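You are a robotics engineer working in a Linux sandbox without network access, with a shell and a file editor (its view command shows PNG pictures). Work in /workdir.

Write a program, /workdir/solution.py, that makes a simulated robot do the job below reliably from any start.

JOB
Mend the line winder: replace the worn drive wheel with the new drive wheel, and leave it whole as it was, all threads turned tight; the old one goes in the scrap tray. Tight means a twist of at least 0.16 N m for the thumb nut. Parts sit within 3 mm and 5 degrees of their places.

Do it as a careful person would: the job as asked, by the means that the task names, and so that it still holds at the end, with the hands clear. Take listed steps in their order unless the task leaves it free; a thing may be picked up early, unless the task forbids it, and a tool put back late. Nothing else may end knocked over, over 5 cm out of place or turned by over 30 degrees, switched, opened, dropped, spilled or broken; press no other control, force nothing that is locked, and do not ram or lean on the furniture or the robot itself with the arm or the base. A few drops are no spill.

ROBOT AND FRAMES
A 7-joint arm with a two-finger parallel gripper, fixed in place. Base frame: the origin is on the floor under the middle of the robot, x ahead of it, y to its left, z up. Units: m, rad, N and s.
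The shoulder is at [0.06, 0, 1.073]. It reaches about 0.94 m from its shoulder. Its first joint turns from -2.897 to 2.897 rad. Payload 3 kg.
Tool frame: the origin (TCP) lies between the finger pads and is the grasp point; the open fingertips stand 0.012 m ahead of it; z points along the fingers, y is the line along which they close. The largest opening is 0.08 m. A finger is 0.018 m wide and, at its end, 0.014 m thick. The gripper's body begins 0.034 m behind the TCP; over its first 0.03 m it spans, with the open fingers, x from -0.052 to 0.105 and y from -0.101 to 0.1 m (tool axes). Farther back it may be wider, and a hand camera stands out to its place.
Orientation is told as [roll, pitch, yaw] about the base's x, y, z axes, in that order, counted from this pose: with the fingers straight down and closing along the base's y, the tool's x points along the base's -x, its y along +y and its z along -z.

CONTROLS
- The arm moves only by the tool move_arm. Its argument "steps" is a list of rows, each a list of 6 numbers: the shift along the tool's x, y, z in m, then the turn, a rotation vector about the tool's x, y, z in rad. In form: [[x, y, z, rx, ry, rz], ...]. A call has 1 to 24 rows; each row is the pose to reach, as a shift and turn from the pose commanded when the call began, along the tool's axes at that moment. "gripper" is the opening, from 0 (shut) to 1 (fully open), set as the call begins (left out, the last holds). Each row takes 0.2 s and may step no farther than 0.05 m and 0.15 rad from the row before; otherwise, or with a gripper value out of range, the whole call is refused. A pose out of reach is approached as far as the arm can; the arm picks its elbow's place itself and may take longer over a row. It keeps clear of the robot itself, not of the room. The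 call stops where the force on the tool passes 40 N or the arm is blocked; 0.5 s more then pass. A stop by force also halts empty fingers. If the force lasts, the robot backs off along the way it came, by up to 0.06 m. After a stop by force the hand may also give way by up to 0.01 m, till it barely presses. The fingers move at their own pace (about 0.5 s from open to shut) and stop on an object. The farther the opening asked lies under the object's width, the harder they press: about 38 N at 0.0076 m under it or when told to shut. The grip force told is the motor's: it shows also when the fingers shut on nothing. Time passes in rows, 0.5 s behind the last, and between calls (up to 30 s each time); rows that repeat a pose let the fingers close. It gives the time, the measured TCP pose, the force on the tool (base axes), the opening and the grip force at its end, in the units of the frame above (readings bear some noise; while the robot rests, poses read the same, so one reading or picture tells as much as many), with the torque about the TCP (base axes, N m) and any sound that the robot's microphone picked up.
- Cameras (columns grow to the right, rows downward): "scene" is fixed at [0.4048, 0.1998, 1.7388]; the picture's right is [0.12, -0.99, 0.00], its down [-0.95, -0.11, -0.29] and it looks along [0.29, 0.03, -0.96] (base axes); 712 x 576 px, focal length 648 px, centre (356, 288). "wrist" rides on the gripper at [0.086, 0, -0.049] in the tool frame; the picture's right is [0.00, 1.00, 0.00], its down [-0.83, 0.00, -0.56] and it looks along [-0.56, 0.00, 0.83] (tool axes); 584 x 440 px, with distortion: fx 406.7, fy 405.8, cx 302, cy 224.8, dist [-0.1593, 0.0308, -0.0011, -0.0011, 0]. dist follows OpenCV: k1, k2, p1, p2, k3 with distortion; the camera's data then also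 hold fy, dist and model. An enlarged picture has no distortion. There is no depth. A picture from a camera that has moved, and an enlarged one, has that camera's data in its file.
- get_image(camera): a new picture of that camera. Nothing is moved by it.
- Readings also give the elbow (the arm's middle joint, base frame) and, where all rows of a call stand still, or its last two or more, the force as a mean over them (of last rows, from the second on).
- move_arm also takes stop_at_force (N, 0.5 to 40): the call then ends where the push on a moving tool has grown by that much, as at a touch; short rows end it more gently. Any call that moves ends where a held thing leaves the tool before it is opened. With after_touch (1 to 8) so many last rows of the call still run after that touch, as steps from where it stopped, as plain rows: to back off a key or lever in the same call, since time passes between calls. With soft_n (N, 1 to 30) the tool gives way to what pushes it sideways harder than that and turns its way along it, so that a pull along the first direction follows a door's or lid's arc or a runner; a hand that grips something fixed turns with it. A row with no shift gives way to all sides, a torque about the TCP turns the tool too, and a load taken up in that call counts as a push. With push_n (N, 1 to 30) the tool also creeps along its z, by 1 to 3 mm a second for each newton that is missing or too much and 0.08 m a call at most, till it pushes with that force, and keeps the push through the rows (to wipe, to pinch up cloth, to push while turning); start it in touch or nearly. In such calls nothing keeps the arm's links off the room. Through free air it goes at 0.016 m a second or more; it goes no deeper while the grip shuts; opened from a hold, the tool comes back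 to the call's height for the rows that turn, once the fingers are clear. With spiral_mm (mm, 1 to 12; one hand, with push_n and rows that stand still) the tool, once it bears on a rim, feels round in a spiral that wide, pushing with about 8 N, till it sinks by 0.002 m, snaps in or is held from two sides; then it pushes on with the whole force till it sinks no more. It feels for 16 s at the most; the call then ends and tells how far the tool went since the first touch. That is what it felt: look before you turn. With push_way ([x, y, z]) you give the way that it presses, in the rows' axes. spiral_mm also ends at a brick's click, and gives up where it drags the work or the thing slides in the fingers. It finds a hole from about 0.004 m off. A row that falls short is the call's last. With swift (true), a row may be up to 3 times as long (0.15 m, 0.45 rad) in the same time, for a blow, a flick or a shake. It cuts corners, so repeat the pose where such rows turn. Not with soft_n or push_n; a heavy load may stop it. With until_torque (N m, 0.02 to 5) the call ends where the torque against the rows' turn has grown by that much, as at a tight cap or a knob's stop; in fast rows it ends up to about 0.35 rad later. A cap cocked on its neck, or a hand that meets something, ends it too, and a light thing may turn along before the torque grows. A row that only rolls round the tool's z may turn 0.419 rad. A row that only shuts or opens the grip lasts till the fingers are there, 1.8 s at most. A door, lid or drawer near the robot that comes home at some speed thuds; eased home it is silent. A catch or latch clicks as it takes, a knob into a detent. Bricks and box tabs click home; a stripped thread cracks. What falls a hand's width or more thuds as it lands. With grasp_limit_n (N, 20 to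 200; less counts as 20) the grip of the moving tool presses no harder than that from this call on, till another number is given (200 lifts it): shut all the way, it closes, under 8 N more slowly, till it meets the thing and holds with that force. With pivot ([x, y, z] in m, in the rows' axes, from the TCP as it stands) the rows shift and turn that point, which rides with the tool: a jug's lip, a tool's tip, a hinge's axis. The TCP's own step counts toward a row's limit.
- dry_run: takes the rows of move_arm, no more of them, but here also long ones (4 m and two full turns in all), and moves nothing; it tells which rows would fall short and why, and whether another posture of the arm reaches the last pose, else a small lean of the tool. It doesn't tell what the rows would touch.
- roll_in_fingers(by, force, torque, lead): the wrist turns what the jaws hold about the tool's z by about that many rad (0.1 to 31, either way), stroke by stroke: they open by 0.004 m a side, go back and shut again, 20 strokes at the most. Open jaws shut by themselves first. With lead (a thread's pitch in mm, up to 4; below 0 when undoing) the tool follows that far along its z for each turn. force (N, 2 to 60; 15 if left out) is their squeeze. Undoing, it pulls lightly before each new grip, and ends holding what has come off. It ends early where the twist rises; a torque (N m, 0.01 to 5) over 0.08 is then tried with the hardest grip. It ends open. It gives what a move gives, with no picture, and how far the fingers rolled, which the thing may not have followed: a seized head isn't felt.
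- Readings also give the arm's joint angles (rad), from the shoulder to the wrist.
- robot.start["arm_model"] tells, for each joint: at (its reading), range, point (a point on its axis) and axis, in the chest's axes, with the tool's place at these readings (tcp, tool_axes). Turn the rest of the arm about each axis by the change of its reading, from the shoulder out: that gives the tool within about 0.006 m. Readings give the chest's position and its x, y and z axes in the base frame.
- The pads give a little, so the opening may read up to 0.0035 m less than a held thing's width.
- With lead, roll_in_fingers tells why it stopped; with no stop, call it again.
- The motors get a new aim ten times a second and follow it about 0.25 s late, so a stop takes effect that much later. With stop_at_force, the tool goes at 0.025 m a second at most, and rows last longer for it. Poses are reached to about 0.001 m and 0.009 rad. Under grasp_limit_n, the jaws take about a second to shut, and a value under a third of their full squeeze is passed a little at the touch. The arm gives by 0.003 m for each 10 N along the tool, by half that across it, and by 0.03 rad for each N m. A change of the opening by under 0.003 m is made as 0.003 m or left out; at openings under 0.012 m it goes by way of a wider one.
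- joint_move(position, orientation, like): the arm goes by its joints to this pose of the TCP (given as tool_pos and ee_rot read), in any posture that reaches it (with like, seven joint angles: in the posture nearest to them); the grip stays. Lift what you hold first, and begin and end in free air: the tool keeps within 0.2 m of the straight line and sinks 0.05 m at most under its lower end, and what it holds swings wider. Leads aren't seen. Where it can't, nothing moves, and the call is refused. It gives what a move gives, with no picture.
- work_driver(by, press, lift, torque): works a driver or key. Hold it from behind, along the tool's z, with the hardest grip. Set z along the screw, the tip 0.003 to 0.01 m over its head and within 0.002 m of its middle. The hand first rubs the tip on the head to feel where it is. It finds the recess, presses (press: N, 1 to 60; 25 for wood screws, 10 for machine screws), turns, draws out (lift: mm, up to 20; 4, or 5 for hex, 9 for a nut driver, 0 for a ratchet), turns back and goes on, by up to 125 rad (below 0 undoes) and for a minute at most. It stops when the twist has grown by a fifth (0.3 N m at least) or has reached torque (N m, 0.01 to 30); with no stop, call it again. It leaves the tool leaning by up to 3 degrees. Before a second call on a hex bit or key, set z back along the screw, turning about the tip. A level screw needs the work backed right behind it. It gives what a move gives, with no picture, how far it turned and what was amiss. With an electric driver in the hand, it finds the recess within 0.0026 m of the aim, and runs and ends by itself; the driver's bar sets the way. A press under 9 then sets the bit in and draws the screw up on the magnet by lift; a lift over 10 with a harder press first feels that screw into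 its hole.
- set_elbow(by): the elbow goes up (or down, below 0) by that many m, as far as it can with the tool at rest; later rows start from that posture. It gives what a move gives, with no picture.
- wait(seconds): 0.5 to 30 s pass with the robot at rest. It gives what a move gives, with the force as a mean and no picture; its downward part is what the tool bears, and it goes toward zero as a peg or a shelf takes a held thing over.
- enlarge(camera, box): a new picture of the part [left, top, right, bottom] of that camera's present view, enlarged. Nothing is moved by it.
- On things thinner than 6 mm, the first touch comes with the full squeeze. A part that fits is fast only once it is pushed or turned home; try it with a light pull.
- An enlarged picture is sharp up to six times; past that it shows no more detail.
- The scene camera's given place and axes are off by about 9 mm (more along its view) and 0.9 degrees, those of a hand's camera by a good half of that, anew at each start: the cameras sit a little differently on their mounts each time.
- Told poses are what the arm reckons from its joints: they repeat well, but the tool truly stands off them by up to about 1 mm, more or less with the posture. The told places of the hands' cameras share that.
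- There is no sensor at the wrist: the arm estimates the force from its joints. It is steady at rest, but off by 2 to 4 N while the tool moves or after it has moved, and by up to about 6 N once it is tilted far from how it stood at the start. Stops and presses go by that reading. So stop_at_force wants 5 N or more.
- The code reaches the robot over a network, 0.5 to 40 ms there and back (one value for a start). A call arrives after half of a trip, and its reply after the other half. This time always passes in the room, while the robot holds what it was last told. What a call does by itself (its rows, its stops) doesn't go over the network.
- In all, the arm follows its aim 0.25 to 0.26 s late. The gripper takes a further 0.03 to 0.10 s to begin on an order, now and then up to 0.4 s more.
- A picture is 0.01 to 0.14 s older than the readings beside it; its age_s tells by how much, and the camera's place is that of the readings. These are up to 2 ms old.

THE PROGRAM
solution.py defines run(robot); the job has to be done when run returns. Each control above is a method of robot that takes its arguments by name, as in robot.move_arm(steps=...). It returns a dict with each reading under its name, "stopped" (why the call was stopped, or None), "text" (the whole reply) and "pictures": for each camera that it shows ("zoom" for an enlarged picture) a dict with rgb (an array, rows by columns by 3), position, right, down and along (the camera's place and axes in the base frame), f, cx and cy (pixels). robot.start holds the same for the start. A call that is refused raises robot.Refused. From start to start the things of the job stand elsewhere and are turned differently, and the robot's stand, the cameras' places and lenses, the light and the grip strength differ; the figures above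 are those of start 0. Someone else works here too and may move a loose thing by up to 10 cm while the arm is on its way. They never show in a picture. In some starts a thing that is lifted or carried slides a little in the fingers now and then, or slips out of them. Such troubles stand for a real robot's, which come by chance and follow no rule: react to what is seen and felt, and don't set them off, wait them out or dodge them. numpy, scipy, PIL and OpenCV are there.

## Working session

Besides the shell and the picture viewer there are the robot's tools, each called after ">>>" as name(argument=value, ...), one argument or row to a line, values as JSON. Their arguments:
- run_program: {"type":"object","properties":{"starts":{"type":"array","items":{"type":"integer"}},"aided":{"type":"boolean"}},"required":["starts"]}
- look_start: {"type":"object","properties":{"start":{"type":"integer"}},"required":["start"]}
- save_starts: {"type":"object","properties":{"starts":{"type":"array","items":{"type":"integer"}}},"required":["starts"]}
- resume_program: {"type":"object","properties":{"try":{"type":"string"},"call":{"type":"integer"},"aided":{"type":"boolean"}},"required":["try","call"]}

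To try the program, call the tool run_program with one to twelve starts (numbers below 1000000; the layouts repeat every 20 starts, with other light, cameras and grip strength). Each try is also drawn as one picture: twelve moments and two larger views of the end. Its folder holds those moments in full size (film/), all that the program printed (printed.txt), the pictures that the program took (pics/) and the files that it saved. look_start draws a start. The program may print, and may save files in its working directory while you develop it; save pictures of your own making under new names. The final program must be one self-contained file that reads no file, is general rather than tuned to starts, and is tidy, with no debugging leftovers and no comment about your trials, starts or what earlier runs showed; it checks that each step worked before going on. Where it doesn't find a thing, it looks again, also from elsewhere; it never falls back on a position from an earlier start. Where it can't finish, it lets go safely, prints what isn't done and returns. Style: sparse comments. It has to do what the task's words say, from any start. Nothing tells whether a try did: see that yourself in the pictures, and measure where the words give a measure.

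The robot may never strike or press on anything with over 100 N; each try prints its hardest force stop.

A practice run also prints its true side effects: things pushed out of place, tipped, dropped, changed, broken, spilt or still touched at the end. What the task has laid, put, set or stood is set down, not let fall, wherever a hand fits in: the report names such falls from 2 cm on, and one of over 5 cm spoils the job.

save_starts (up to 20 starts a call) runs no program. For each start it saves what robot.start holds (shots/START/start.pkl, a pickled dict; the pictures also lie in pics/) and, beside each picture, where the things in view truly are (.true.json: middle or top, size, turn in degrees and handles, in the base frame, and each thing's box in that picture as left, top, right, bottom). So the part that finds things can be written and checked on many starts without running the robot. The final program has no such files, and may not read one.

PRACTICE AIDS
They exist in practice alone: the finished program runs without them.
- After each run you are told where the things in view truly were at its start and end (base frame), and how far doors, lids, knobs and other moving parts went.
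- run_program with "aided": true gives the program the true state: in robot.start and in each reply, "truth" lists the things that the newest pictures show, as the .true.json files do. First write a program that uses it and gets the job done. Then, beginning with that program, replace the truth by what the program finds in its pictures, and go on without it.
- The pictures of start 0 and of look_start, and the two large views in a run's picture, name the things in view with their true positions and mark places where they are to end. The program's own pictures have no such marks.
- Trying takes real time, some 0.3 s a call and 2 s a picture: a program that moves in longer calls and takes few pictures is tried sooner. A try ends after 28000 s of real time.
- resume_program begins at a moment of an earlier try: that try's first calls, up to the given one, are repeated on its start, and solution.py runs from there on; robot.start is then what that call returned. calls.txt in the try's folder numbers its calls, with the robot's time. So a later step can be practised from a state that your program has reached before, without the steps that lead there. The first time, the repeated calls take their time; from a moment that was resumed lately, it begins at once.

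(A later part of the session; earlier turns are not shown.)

View /workdir/pics/m0.png

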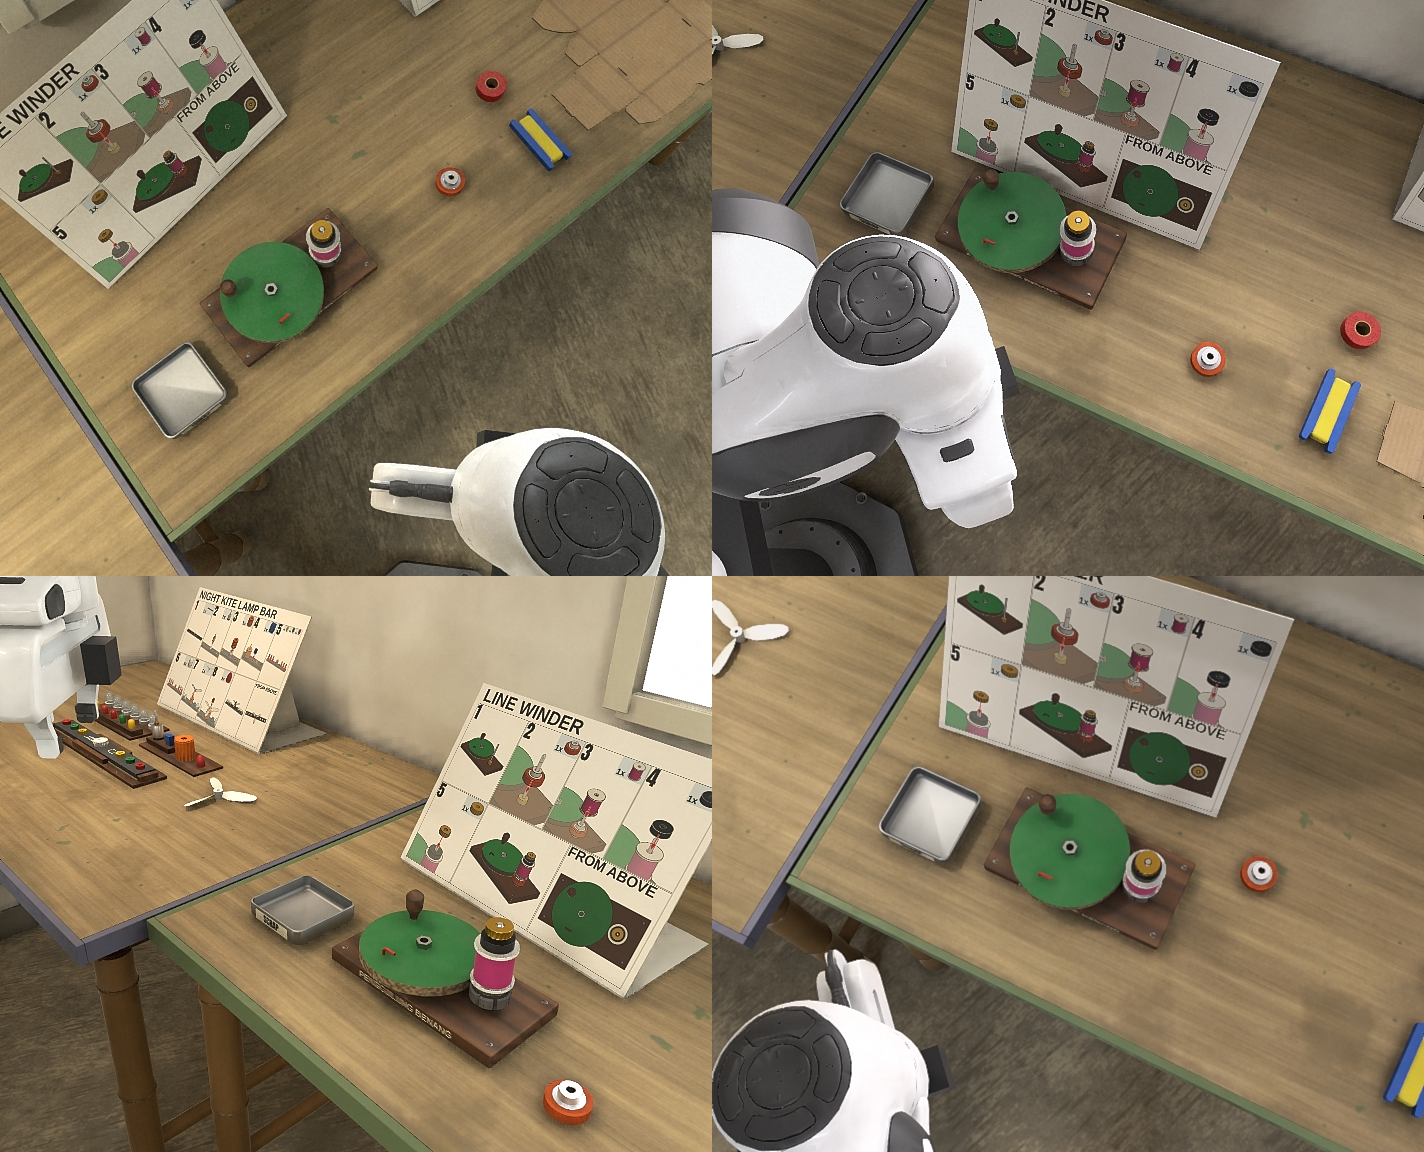

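View /workdir/pics/m1.png

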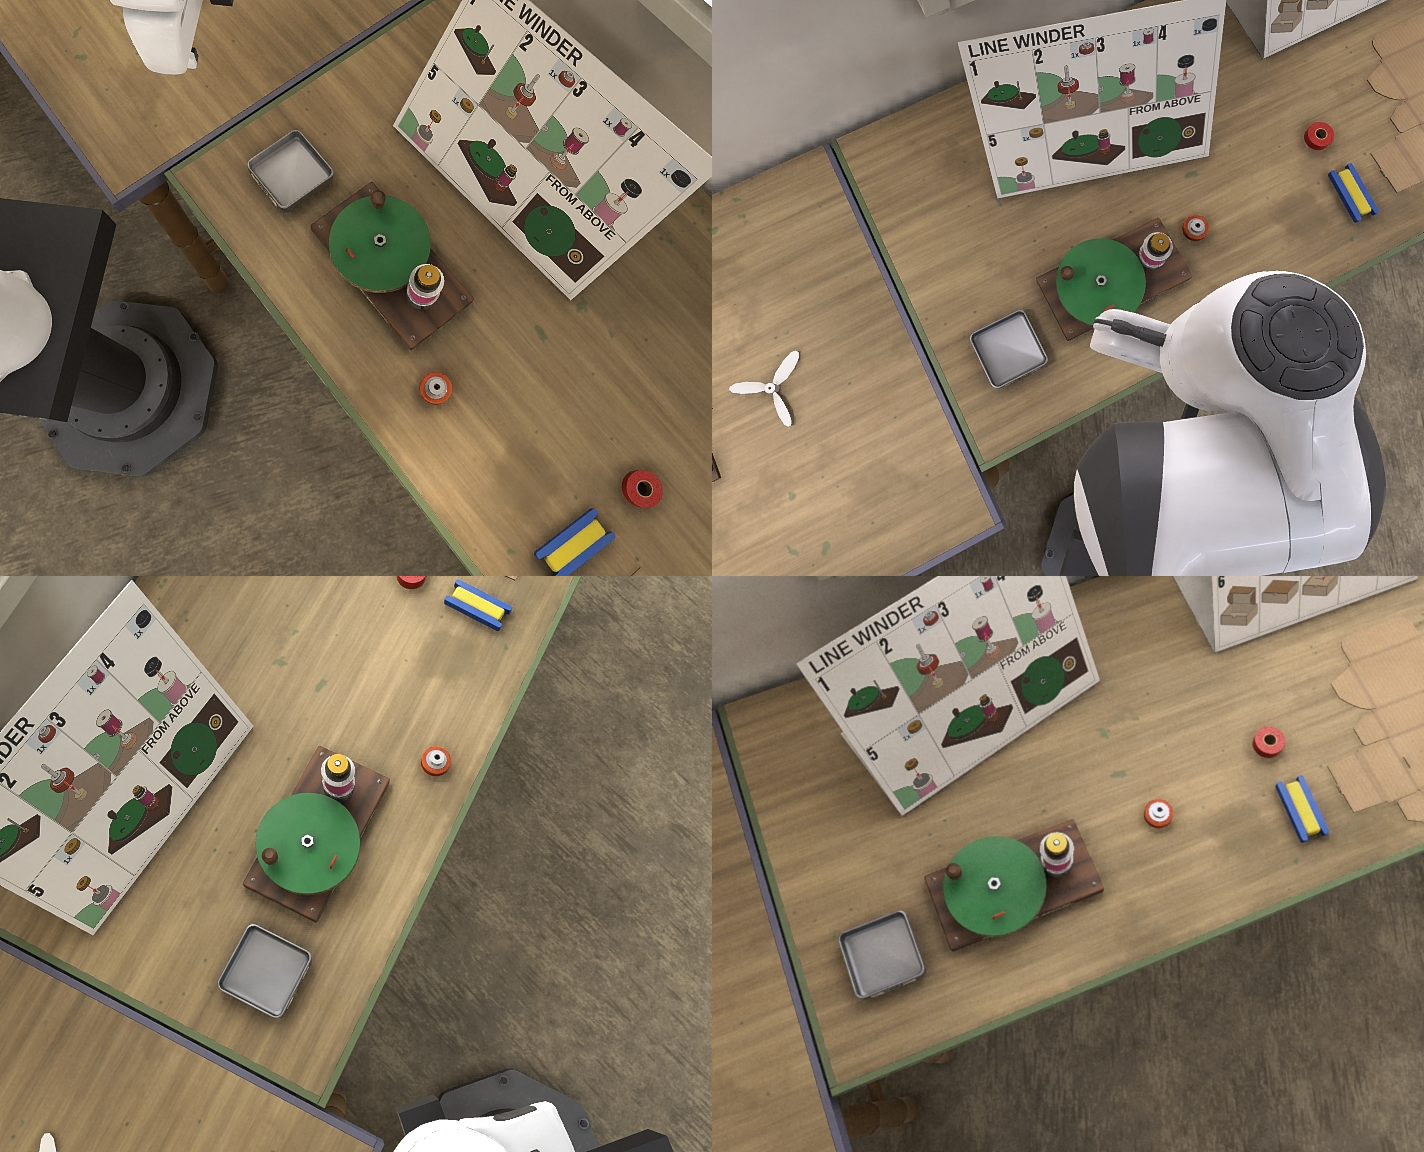

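View /workdir/pics/m2.png

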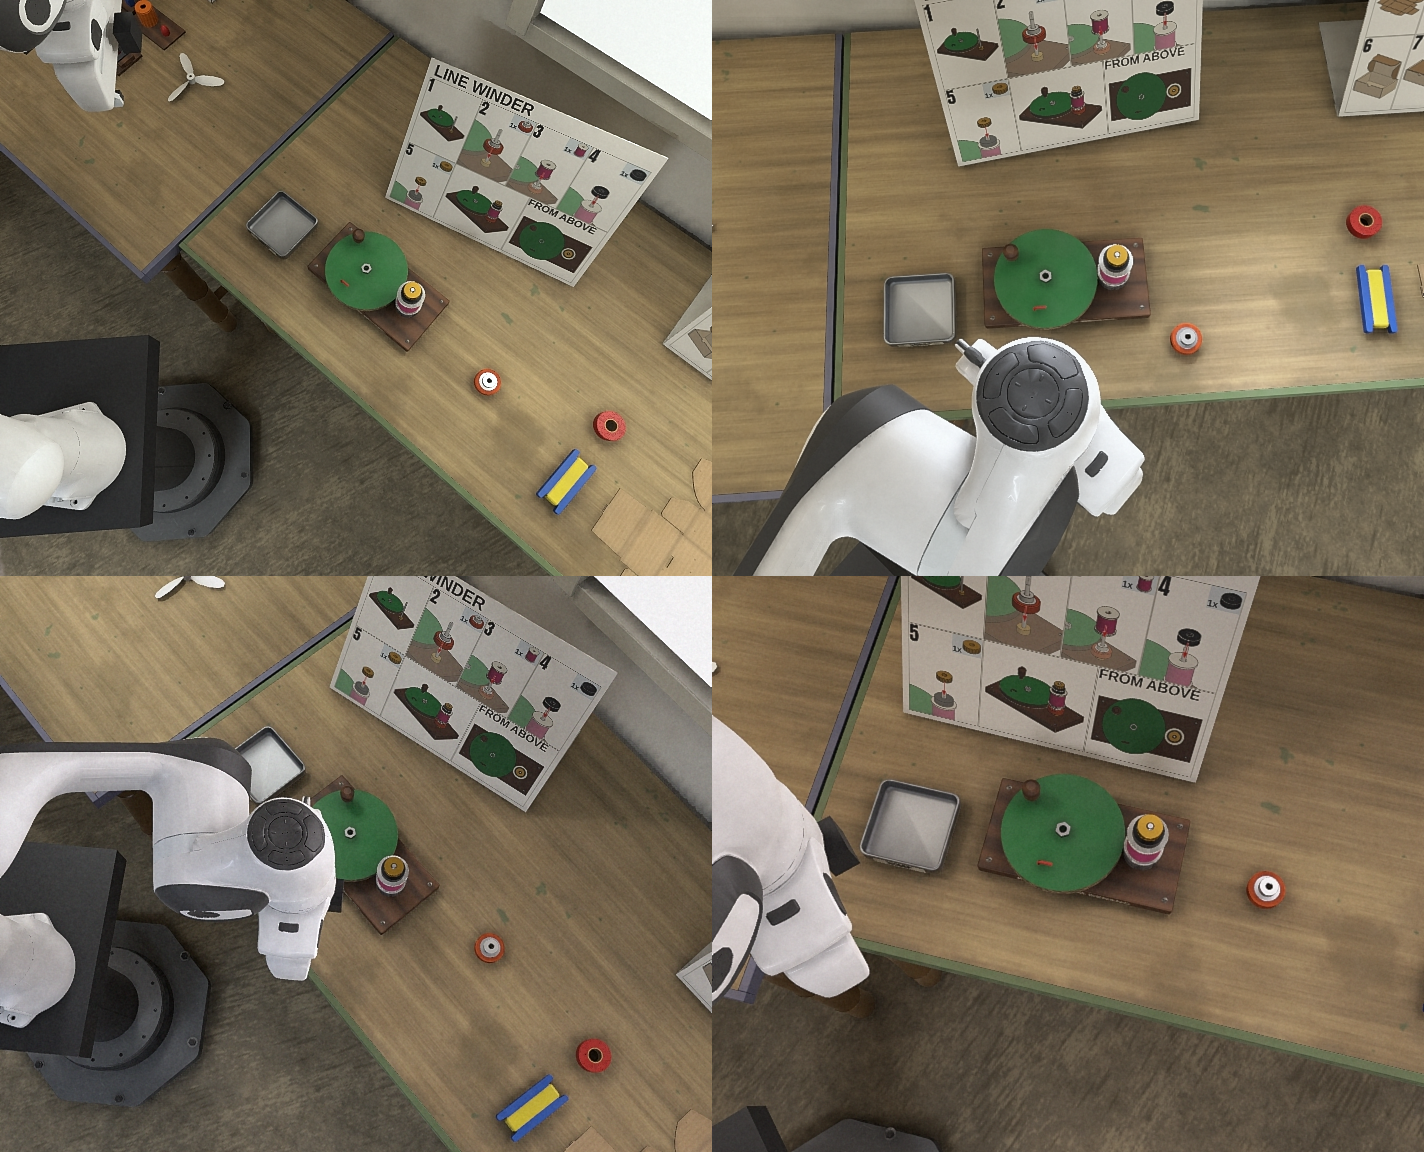

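View /workdir/pics/m3.png

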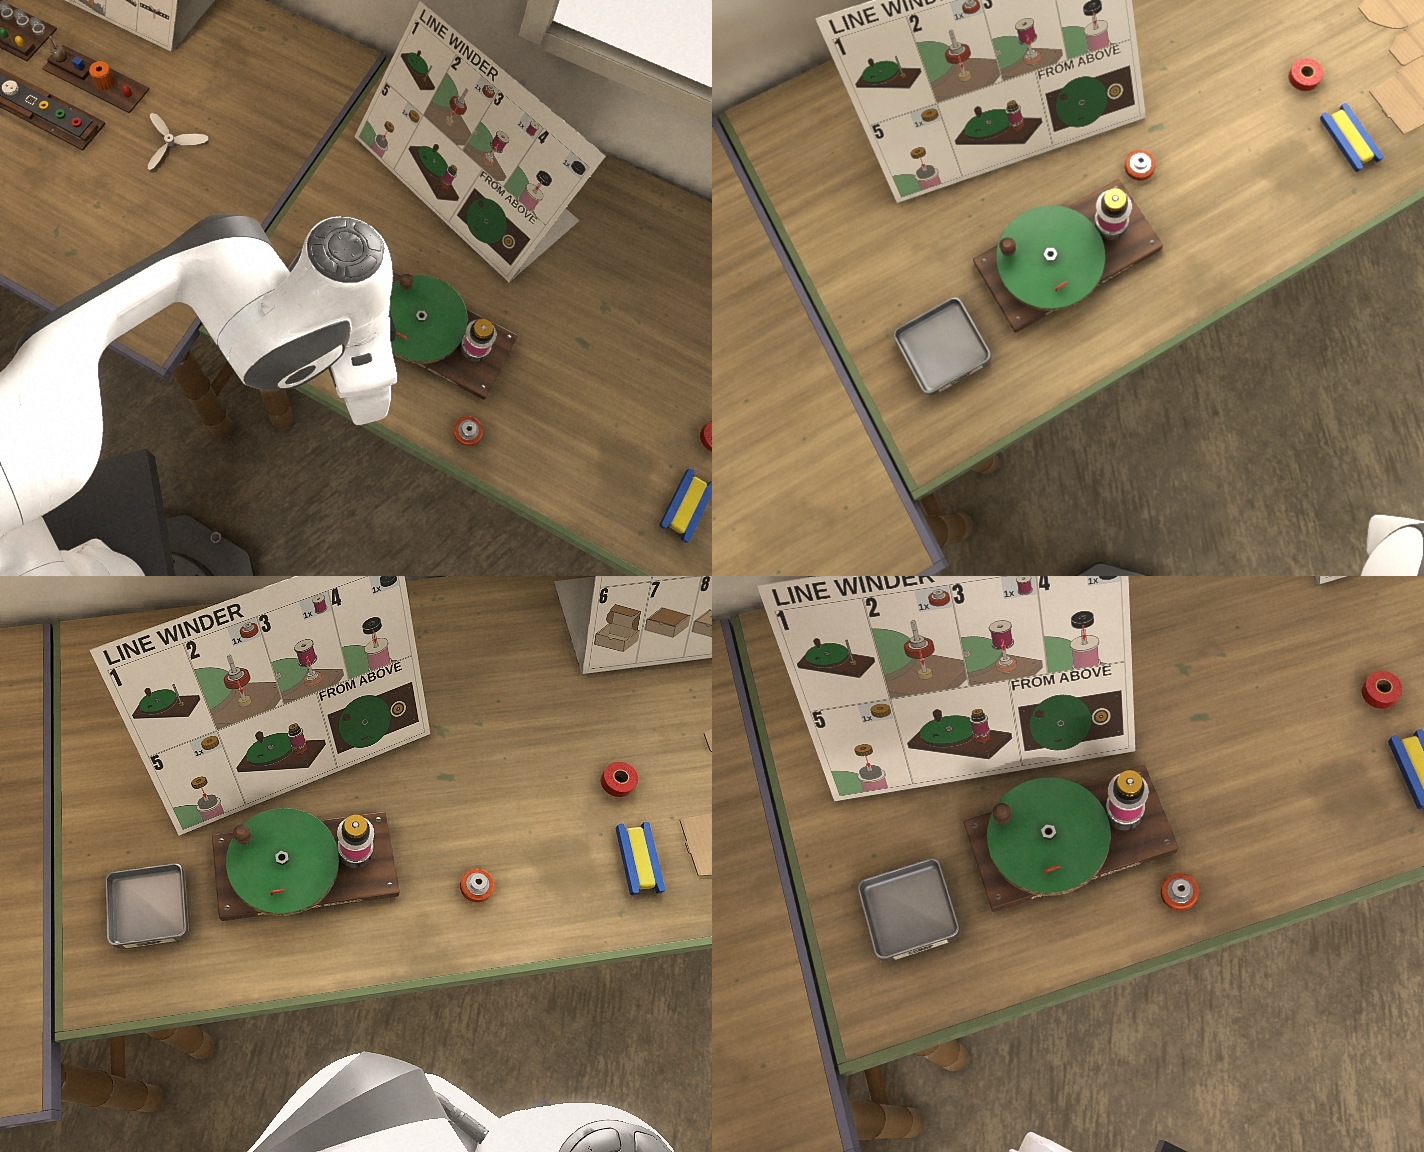

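View /workdir/pics/m4.png

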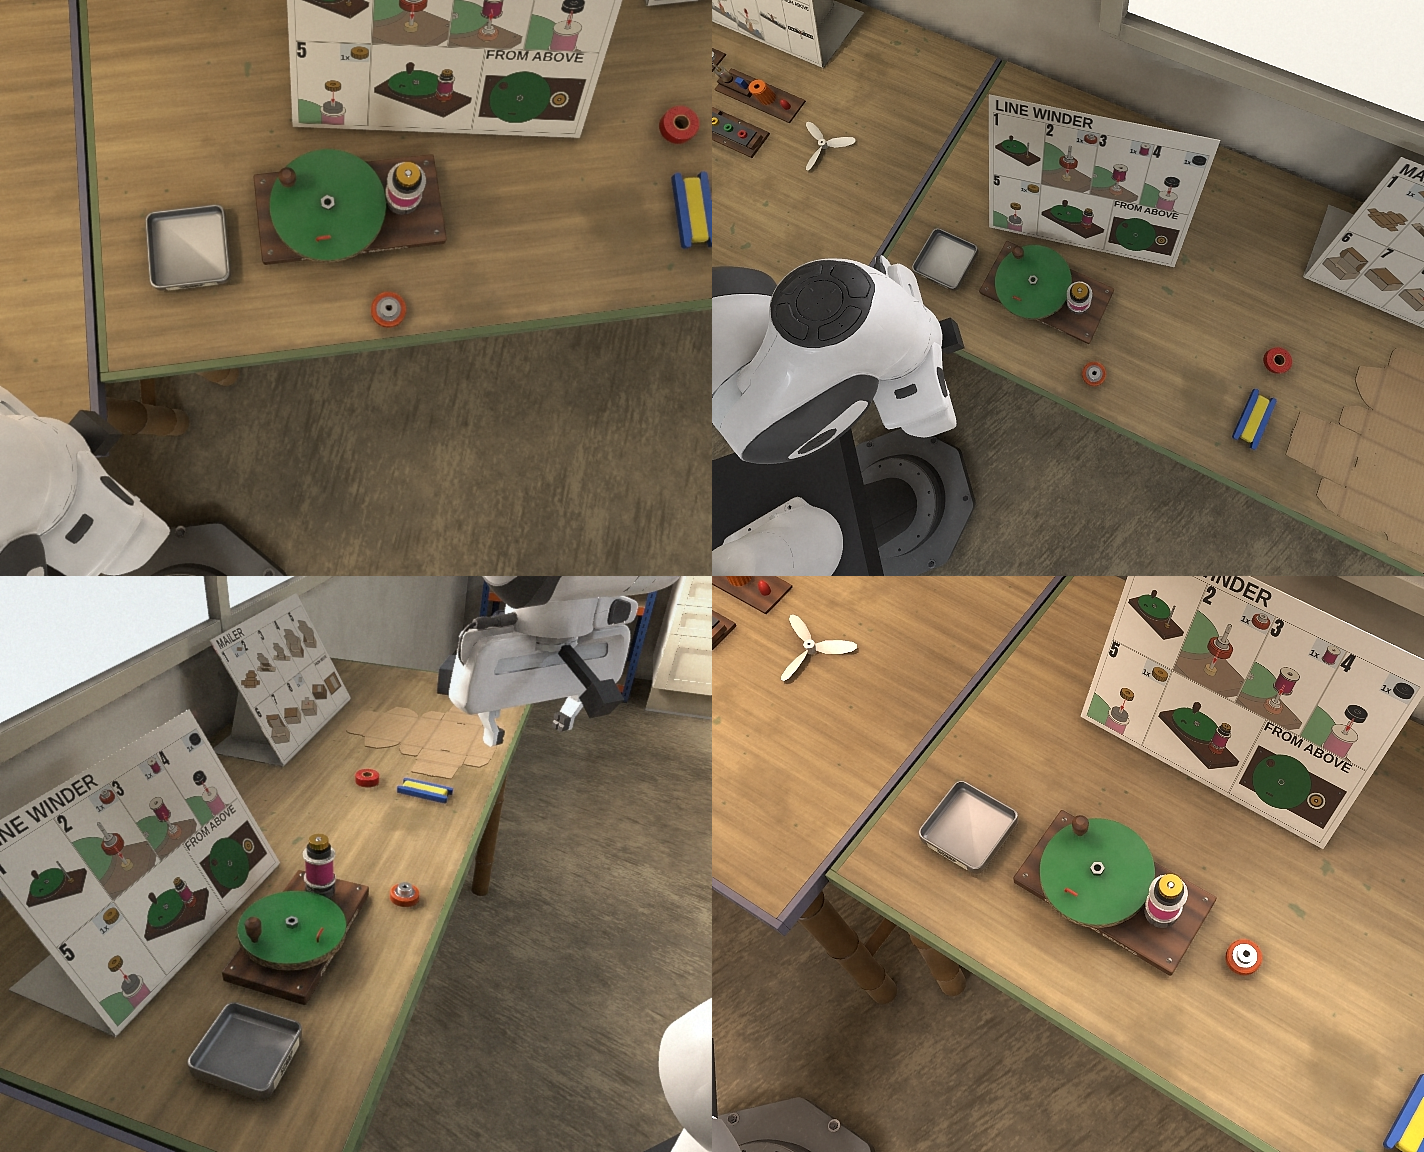

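```bash
mkdir -p /workdir/dev; cd /workdir; cat > dev/base.py <<'EOF'
import numpy as np, cv2, pickle
from scipy.spatial.transform import Rotation as Rot
R0 = np.diag([-1.0, 1.0, -1.0])
def rot_of(rpy): return Rot.from_euler('xyz', rpy).as_matrix() @ R0
def down(yaw, pitch=0.0): return Rot.from_euler('z', yaw).as_matrix() @ Rot.from_euler('y', pitch).as_matrix() @ R0
class Arm:
    def __init__(s, robot):
        s.r = robot; s.last = robot.start
        s.p = np.array(s.last['tool_pos']); s.R = rot_of(s.last['ee_rot'])
        s.log = []
    def note(s, o, tag=''):
        s.last = o
        print(tag, 't', o['time_s'], 'p', o['tool_pos'], 'r', o['ee_rot'], 'F', o['contact_force'], 'T', o['ft_torque'], 'w', o['grip_width'], o['grasp_force'], 'stop', o['stopped'], 'q', o.get('joint angles'))
        return o
    def sync(s):
        s.p = np.array(s.last['tool_pos']); s.R = rot_of(s.last['ee_rot'])
    def go(s, p, R=None, step=0.04, hold=0, **kw):
        R = s.R if R is None else R
        p = np.array(p, float)
        while True:
            d = s.R.T @ (p - s.p); w = Rot.from_matrix(s.R.T @ R).as_rotvec()
            n = int(max(1, np.ceil(np.linalg.norm(d) / step), np.ceil(np.linalg.norm(w) / 0.14)))
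            m = min(n, 24 - hold)
            rows = [list(np.r_[d, w] * (i + 1) / n) for i in range(m)]
            if m == n: rows += [rows[-1]] * hold
            o = s.note(s.r.move_arm(steps=[[float(x) for x in r] for r in rows], **kw), 'go')
            s.p = s.p + s.R @ np.array(rows[-1][:3]); s.R = s.R @ Rot.from_rotvec(rows[-1][3:]).as_matrix()
            if o['stopped']:
                s.sync(); return o
            if m == n: return o
EOF
cat > dev/e1.py <<'EOF'
def proj(c, P):
    d = np.array(P) - c['position']
    return c['cx'] + c['f'] * d @ c['right'] / (d @ c['along']), c['cy'] + c['f'] * d @ c['down'] / (d @ c['along'])
def run(robot):
    a = Arm(robot)
    T = {t['name']: t for t in robot.start['truth']} if isinstance(robot.start['truth'], list) else robot.start['truth']
    print(robot.start['truth'])
    S = np.array(T['thumb nut']['centre']); N = np.array(T['new drive wheel']['centre'])
    o = robot.enlarge(camera='scene', box=[0, 0, 300, 290]); print(o['text'], o.keys())
    yaw = np.radians(45)
    o = a.go(S + [-0.03, -0.03, 0.12], down(yaw)); print(o['text'], list(o['pictures']))
    robot.get_image(camera='wrist')
    o = a.go(S + [0, 0, 0.04], down(yaw))
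    o = robot.enlarge(camera='wrist', box=[200, 80, 400, 300]); print({k: v for k, v in o['pictures']['zoom'].items() if k != 'rgb'})
    o = a.go(S + [-0.06, -0.06, 0.04], down(yaw))
    o = a.go(S + [-0.08, -0.08, -0.02], down(yaw, -0.5))
    o = robot.enlarge(camera='wrist', box=[150, 100, 450, 400])
    o = a.go(S + [-0.05, -0.05, 0.15], down(yaw, -0.6))
    o = robot.enlarge(camera='wrist', box=[50, 50, 300, 300])
    o = robot.enlarge(camera='wrist', box=[250, 50, 500, 300])
    o = a.go(N + [-0.05, 0, 0.25], down(0))
    o = a.go(N + [0, 0, 0.06], down(0))
    o = robot.enlarge(camera='wrist', box=[200, 150, 400, 350])
EOF
cat dev/base.py dev/e1.py > solution.py
```

```text
(no output)
```

>>> run_program(
  starts=[0],
  aided=true,
)

```text
start 0: the program ran to its end; ended at 11 s after 14 calls; force stops 0; side effects: none; picture: runs/002_start0/film.png
truly, at the start (base frame, m): new drive wheel middle [0.895, 0.111, 0.753], turned -135.0 degrees; wound spool middle [0.739, 0.301, 0.821], turned -45.0 degrees; clamp disc middle [0.739, 0.301, 0.852], turned -45.0 degrees; thumb nut middle [0.739, 0.301, 0.865], turned -45.0 degrees; worn drive wheel middle [0.739, 0.301, 0.783], turned -45.0 degrees; scrap top [0.502, 0.495, 0.744], turned -45.0 degrees
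truly, at the end (base frame, m): new drive wheel middle [0.895, 0.111, 0.753], turned -135.0 degrees; wound spool middle [0.739, 0.301, 0.821], turned -45.0 degrees; clamp disc middle [0.739, 0.301, 0.852], turned -45.0 degrees; thumb nut middle [0.739, 0.301, 0.865], turned -45.0 degrees; worn drive wheel middle [0.739, 0.301, 0.783], turned -45.0 degrees; scrap top [0.502, 0.495, 0.744], turned -45.0 degrees; card of kite line middle [0.99, -0.035, 0.748], turned 41.0 degrees; roll of tail ribbon middle [1.085, 0.053, 0.749], turned -45.0 degrees; brown mailer left inner wall middle [1.072, -0.107, 0.741], turned to -0.0 degrees (shut 90.0, open 0.0); brown mailer left wall top middle [1.095, -0.129, 0.741], turned to -0.0 degrees (shut 90.0, open 0.0); brown mailer left outer wall middle [1.118, -0.152, 0.741], turned to -0.0 degrees (shut 90.0, open 0.0)
truly, parts that move: brown mailer left inner wall turns from 90 (shut) to 0 (open) degrees: -0 at the start, -0 to -0 on the way, -0 at the end; brown mailer left wall top turns from 90 (shut) to 0 (open) degrees: -0 at the start, -0 to -0 on the way, -0 at the end; brown mailer left outer wall turns from 90 (shut) to 0 (open) degrees: -0 at the start, -0 to -0 on the way, -0 at the end
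, 'tilt': 0, 'foot_top_z': [0.846, 0.858]}, {'name': 'thumb nut', 'centre': [0.739, 0.301, 0.865], 'size': [0.029, 0.029, 0.014], 'yaw': -45.0, 'tilt': 0, 'foot_top_z': [0.858, 0.872]}, {'name': 'worn drive wheel', 'centre': [0.739, 0.301, 0.783], 'size': [0.047, 0.047, 0.026], 'yaw': -45.0, 'tilt': 0, 'foot_top_z': [0.77, 0.796]}, {'name': 'scrap', 'top': [0.502, 0.495, 0.744], 'size': [0.104, 0.104], 'yaw': -45.0}]
1.99 times; it has an f, cx and cy of its own dict_keys(['stopped', 'text', '1.99 times; it has an f, cx and cy of its own', 'truth', 'pictures'])
go t 2.6 p [0.7094, 0.2714, 0.9852] r [0.0, 0.002, 0.787] F [-0.7, -0.4, 0.8] T [-0.1, -0.17, -0.26] w 0.0801 0.1 stop None q [0.325, 0.56, 0.089, 1.492, -0.054, 1.093, -0.361]
time_s: 2.6
tool_pos: [0.7094, 0.2714, 0.9852]
ee_rot: [0.0, 0.002, 0.787]
contact_force: [-0.7, -0.4, 0.8]
ft_torque: [-0.1, -0.17, -0.26]
grip_width: 0.0801
grasp_force: 0.1
joint angles: [0.325, 0.56, 0.089, 1.492, -0.054, 1.093, -0.361]
elbow: [0.2831, 0.0829, 1.297]
joints allow a turn about the tool's z of: [2.618, -3.491]
chest position: [0.0001, -0.0001, 1.073]
chest axes: [[1.0, 0.0001, 0.0], [-0.0001, 1.0, 0.0], [0.0, 0.0, 1.0]] []
go t 3.8 p [0.739, 0.3009, 0.9059] r [-0.002, 0.0, 0.784] F [0.4, 0.7, 0.4] T [-0.17, 0.16, -0.02] w 0.0801 0.1 stop None q [0.356, 0.791, 0.086, 1.316, -0.073, 1.038, -0.33]
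{'position': array([0.6776, 0.2408, 0.9552]), 'right': array([-7.059e-01,  7.083e-01,  2.000e-04]), 'down': array([0.5858, 0.5837, 0.5622]), 'along': array([ 0.3981,  0.397 , -0.827 ]), 'f': 796.7, 'cx': 295.7, 'cy': 292.7, 'age_s': 0.077}
go t 4.9 p [0.6782, 0.2412, 0.9048] r [-0.002, -0.003, 0.784] F [-0.1, 1.6, 0.9] T [-0.28, -0.03, -0.19] w 0.0801 0.1 stop None q [0.293, 0.536, 0.089, 1.758, -0.061, 0.848, -0.375]
go t 6.4 p [0.6589, 0.2207, 0.8451] r [0.0, -0.496, 0.787] F [-1.3, 2.3, 0.2] T [-0.51, -0.19, -0.16] w 0.0801 0.1 stop None q [-0.096, 0.578, 0.459, 2.161, 0.241, 0.019, -0.784]
go t 7.9 p [0.6883, 0.2511, 1.015] r [0.005, -0.6, 0.78] F [0.2, 1.1, -1.1] T [-0.33, -0.13, -0.06] w 0.0801 0.1 stop None q [-0.185, 0.314, 0.586, 2.072, 0.309, 0.271, -0.726]
go t 10.3 p [0.8448, 0.1106, 1.0029] r [0.002, 0.0, -0.004] F [-1.2, 1.3, 0.0] T [-0.46, 0.02, -0.01] w 0.0801 0.0 stop None q [0.113, 1.051, 0.073, 0.602, -0.061, 1.491, 0.159]
go t 11.2 p [0.8528, 0.111, 0.9641] r [0.003, 0.002, -0.002] F [-0.7, 1.1, 0.5] T [-0.34, -0.2, 0.12] w 0.0801 0.0 stop None q [0.122, 1.199, 0.066, 0.431, -0.059, 1.513, 0.152]
```

```bash
cd /workdir; ls runs/002_start0 runs/002_start0/pics; cat runs/002_start0/calls.txt | cut -c1-200
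```

```text
runs/002_start0:
calls.txt
film
film.png
pics
printed.txt
solution.py

runs/002_start0/pics:
000_scene.json
000_scene.png
000_wrist.json
000_wrist.png
001_zoom.json
001_zoom.png
003_wrist.json
003_wrist.png
005_zoom.json
005_zoom.png
009_zoom.json
009_zoom.png
011_zoom.json
011_zoom.png
012_zoom.json
012_zoom.png
015_zoom.json
015_zoom.png
1 0.1 s enlarge
2 2.6 s move_arm
3 2.6 s get_image
4 3.8 s move_arm
5 3.8 s enlarge
6 4.9 s move_arm
7 6.4 s move_arm
8 6.4 s enlarge
9 7.9 s move_arm
10 8.0 s enlarge
11 8.0 s enlarge
12 10.3 s move_arm
13 11.2 s move_arm
14 11.3 s enlarge
```

View /workdir/runs/002_start0/film.png

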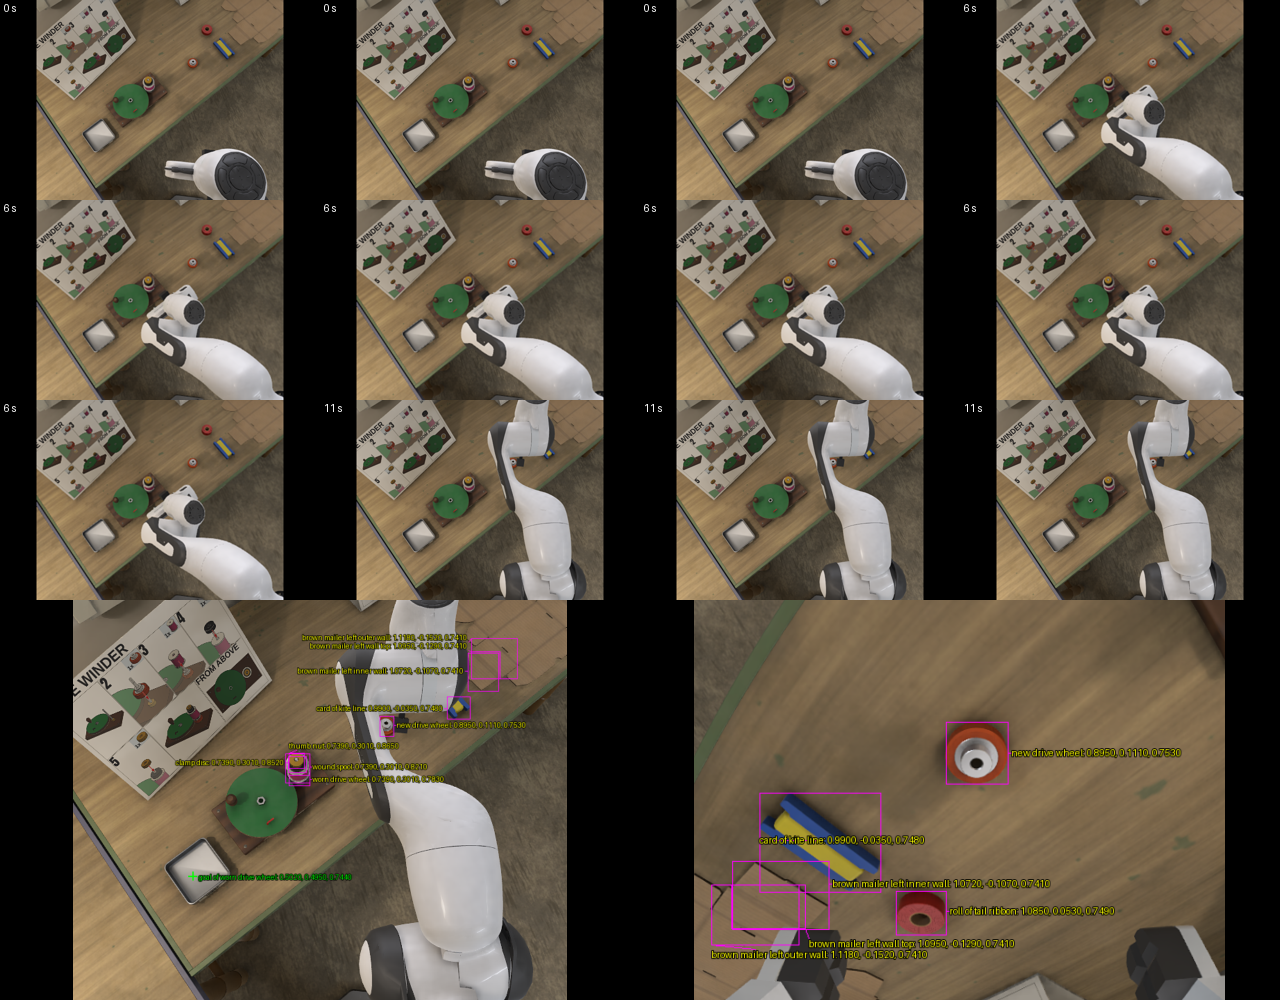

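```bash
cd /workdir; cat > dev/mont.py <<'EOF'
import sys
from PIL import Image, ImageDraw
out=sys.argv[1]; cols=int(sys.argv[2]); sc=float(sys.argv[3]); fs=sys.argv[4:]
ims=[Image.open(f).convert('RGB') for f in fs]
ims=[i.resize((int(i.width*sc),int(i.height*sc)),Image.LANCZOS) for i in ims]
w=max(i.width for i in ims); h=max(i.height for i in ims)
W=Image.new('RGB',(w*cols,h*((len(ims)+cols-1)//cols)))
for k,i in enumerate(ims):
    W.paste(i,((k%cols)*w,(k//cols)*h)); ImageDraw.Draw(W).text(((k%cols)*w+3,(k//cols)*h+3),'/'.join(fs[k].split('/')[-3::2]),fill=(255,255,0))
W.save(out)
EOF
P=runs/002_start0/pics; python3 dev/mont.py pics/a.png 3 0.9 $P/001_zoom.png $P/003_wrist.png $P/005_zoom.png $P/009_zoom.png $P/011_zoom.png $P/012_zoom.png
```

```text
(no output)
```

View /workdir/pics/a.png

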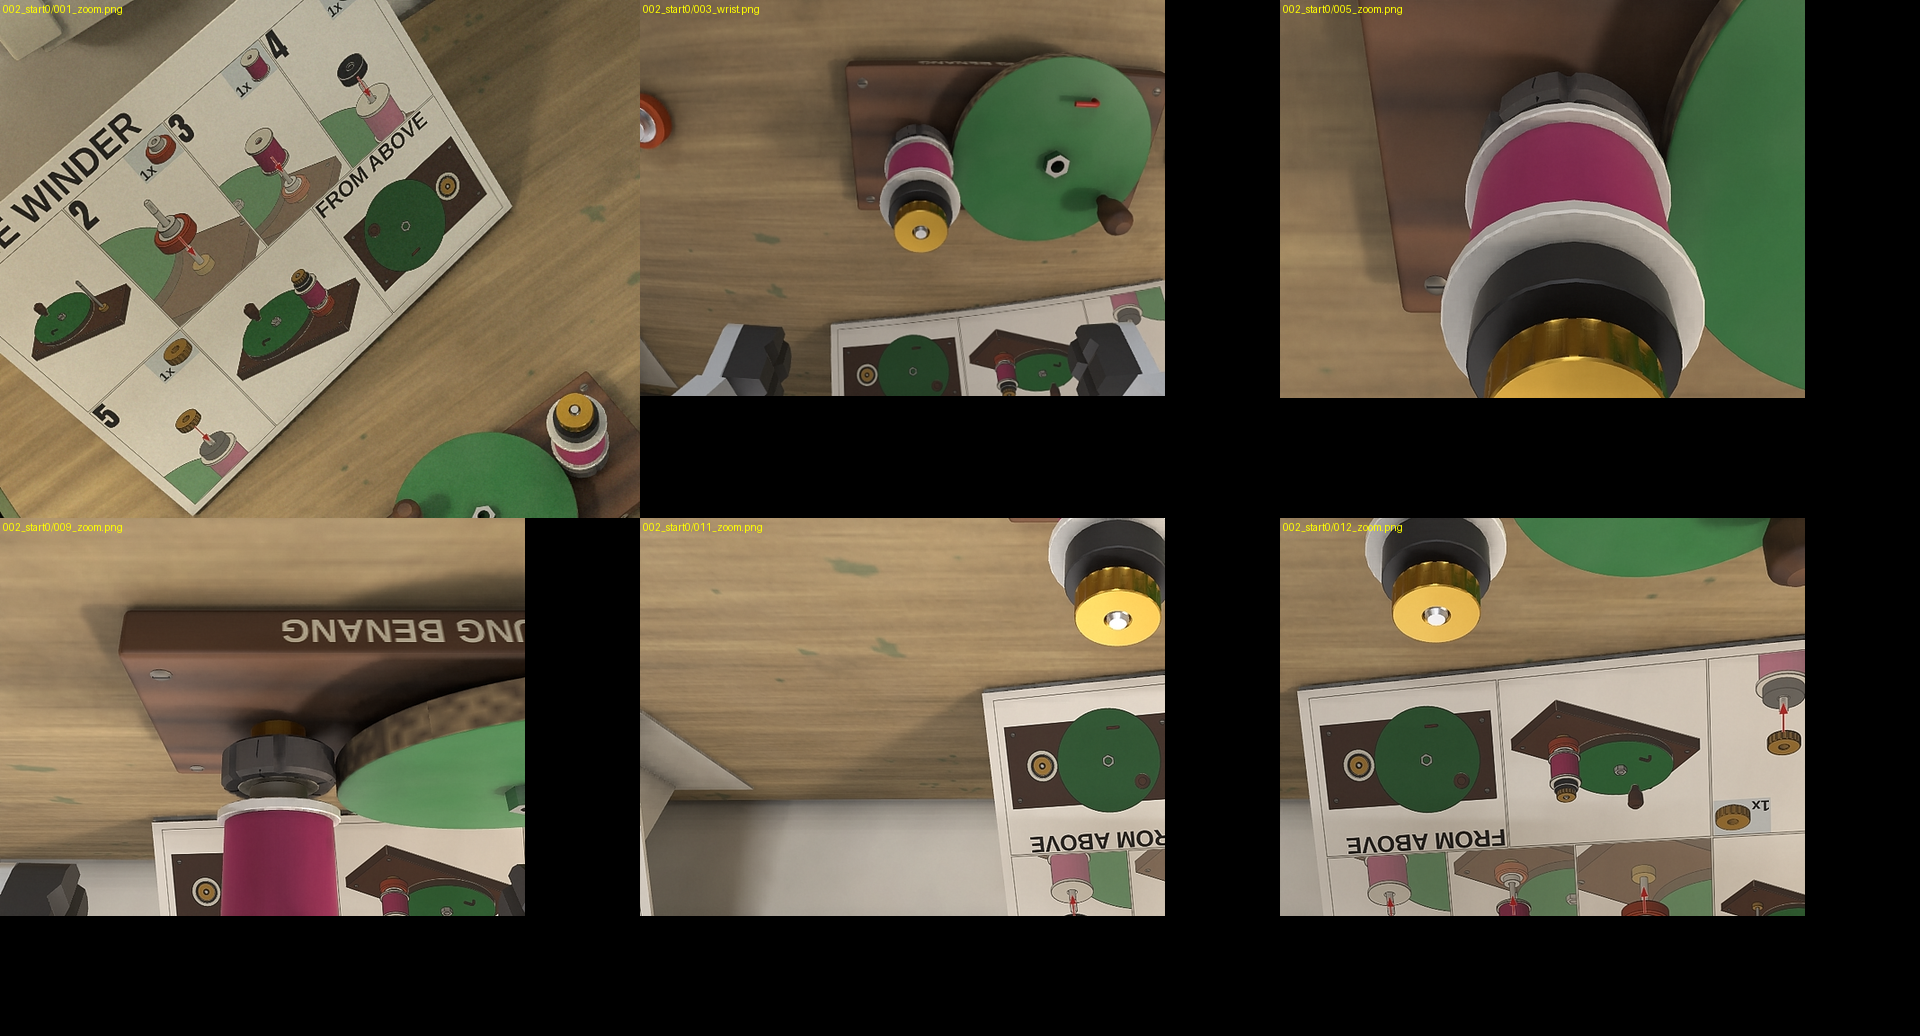

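```bash
cd /workdir; P=runs/002_start0/pics; python3 dev/mont.py pics/a.png 2 1.4 $P/009_zoom.png $P/015_zoom.png; cat $P/009_zoom.json; cat $P/015_zoom.json
```

```text
{"position": [0.5889, 0.1509, 0.8475], "right": [-0.7076, 0.7067, 0.0016], "down": [0.3254, 0.324, 0.8884], "along": [0.6272, 0.6291, -0.4592], "f": 570.4, "cx": 294.5, "cy": 181.9, "age_s": 0.095}{"position": [0.7661, 0.1114, 1.0134], "right": [0.0026, 1.0, 0.0046], "down": [0.8283, -0.0046, 0.5602], "along": [0.5602, 0.0023, -0.8283], "f": 878.6, "cx": 296.1, "cy": 164.3, "age_s": 0.085}
```

View /workdir/pics/a.png

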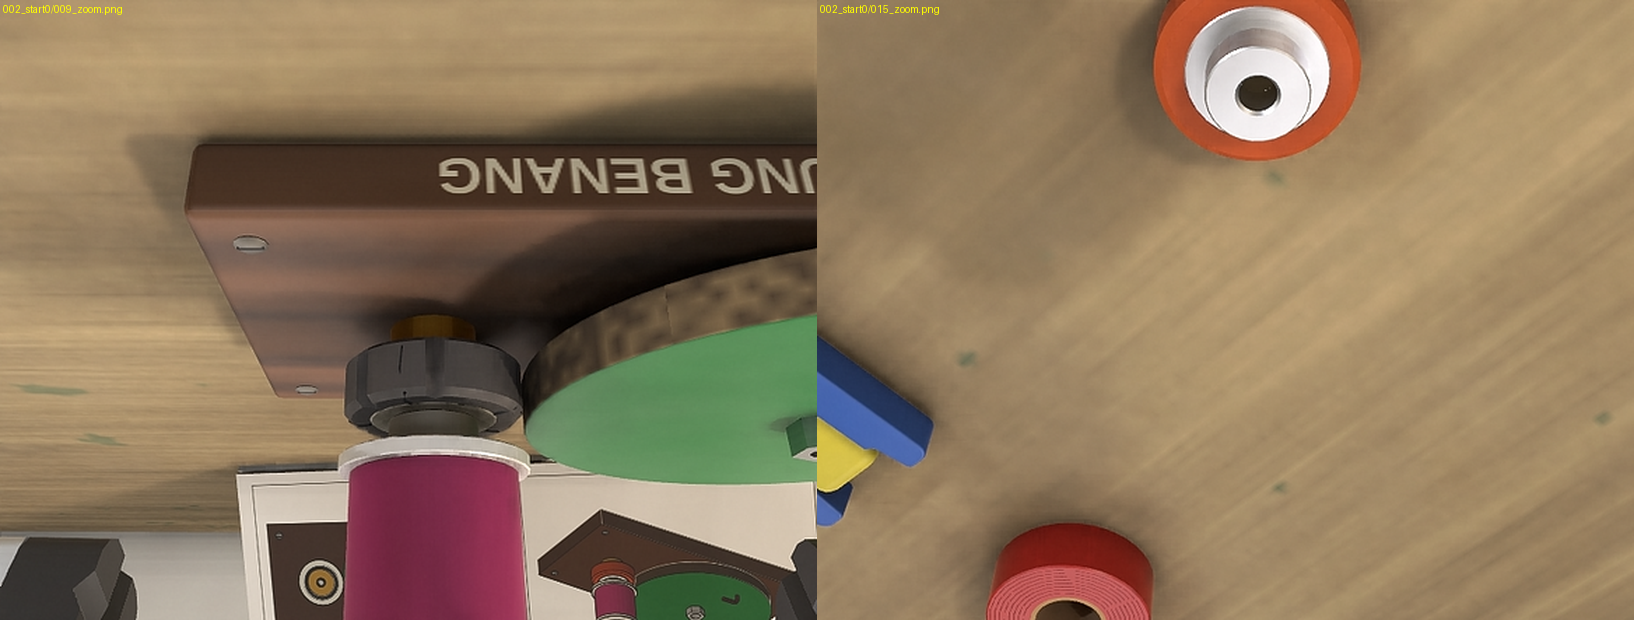

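```bash
cd /workdir; cat > dev/e2.py <<'EOF'
def proj(c, P):
    d = np.array(P) - c['position']
    return c['cx'] + c['f'] * d @ c['right'] / (d @ c['along']), c['cy'] + c['f'] * d @ c['down'] / (d @ c['along'])
def zoom(robot, P, half):
    c = robot.start['pictures']['scene']; u, v = proj(c, P)
    return robot.enlarge(camera='scene', box=[int(max(0,u - half*1.23)), int(max(0,v - half)), int(min(712,u + half*1.23)), int(min(576,v + half))])
def run(robot):
    a = Arm(robot)
    T = {t['name']: t for t in robot.start['truth']}
    S = np.array(T['thumb nut']['centre']); N = np.array(T['new drive wheel']['centre'])
    P = np.array([0.62, 0.1, 1.0])
    Rv = Rot.from_euler('x', -0.48).as_matrix()
    a.go(P, Rv @ down(0)); zoom(robot, P + Rv @ [0, 0, 0.05], 110)
    a.go(P, Rv @ down(np.pi / 2)); zoom(robot, P + Rv @ [0, 0, 0.05], 130)
    a.go(P, Rv @ down(0))
    a.go(P, Rv @ down(-np.pi / 2)); zoom(robot, P + Rv @ [0, 0, 0.05], 130)
    a.go(P, down(0))
    yaw = np.radians(45)
    a.go(S + [0, 0, 0.06], down(yaw), gripper=0.55)
    a.go(S + [0, 0, 0.008], down(yaw), hold=2)
    robot.get_image(camera='wrist')
    zoom(robot, S, 60)
    for k in range(3):
        o = a.note(robot.roll_in_fingers(by=-31, force=15, lead=-1.25), 'roll'); print(o['text'])
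        robot.get_image(camera='wrist')
        zoom(robot, S, 60)
        if o['grip_width'] < 0.031: break
EOF
cat dev/base.py dev/e2.py > solution.py
```

```text
(no output)
```

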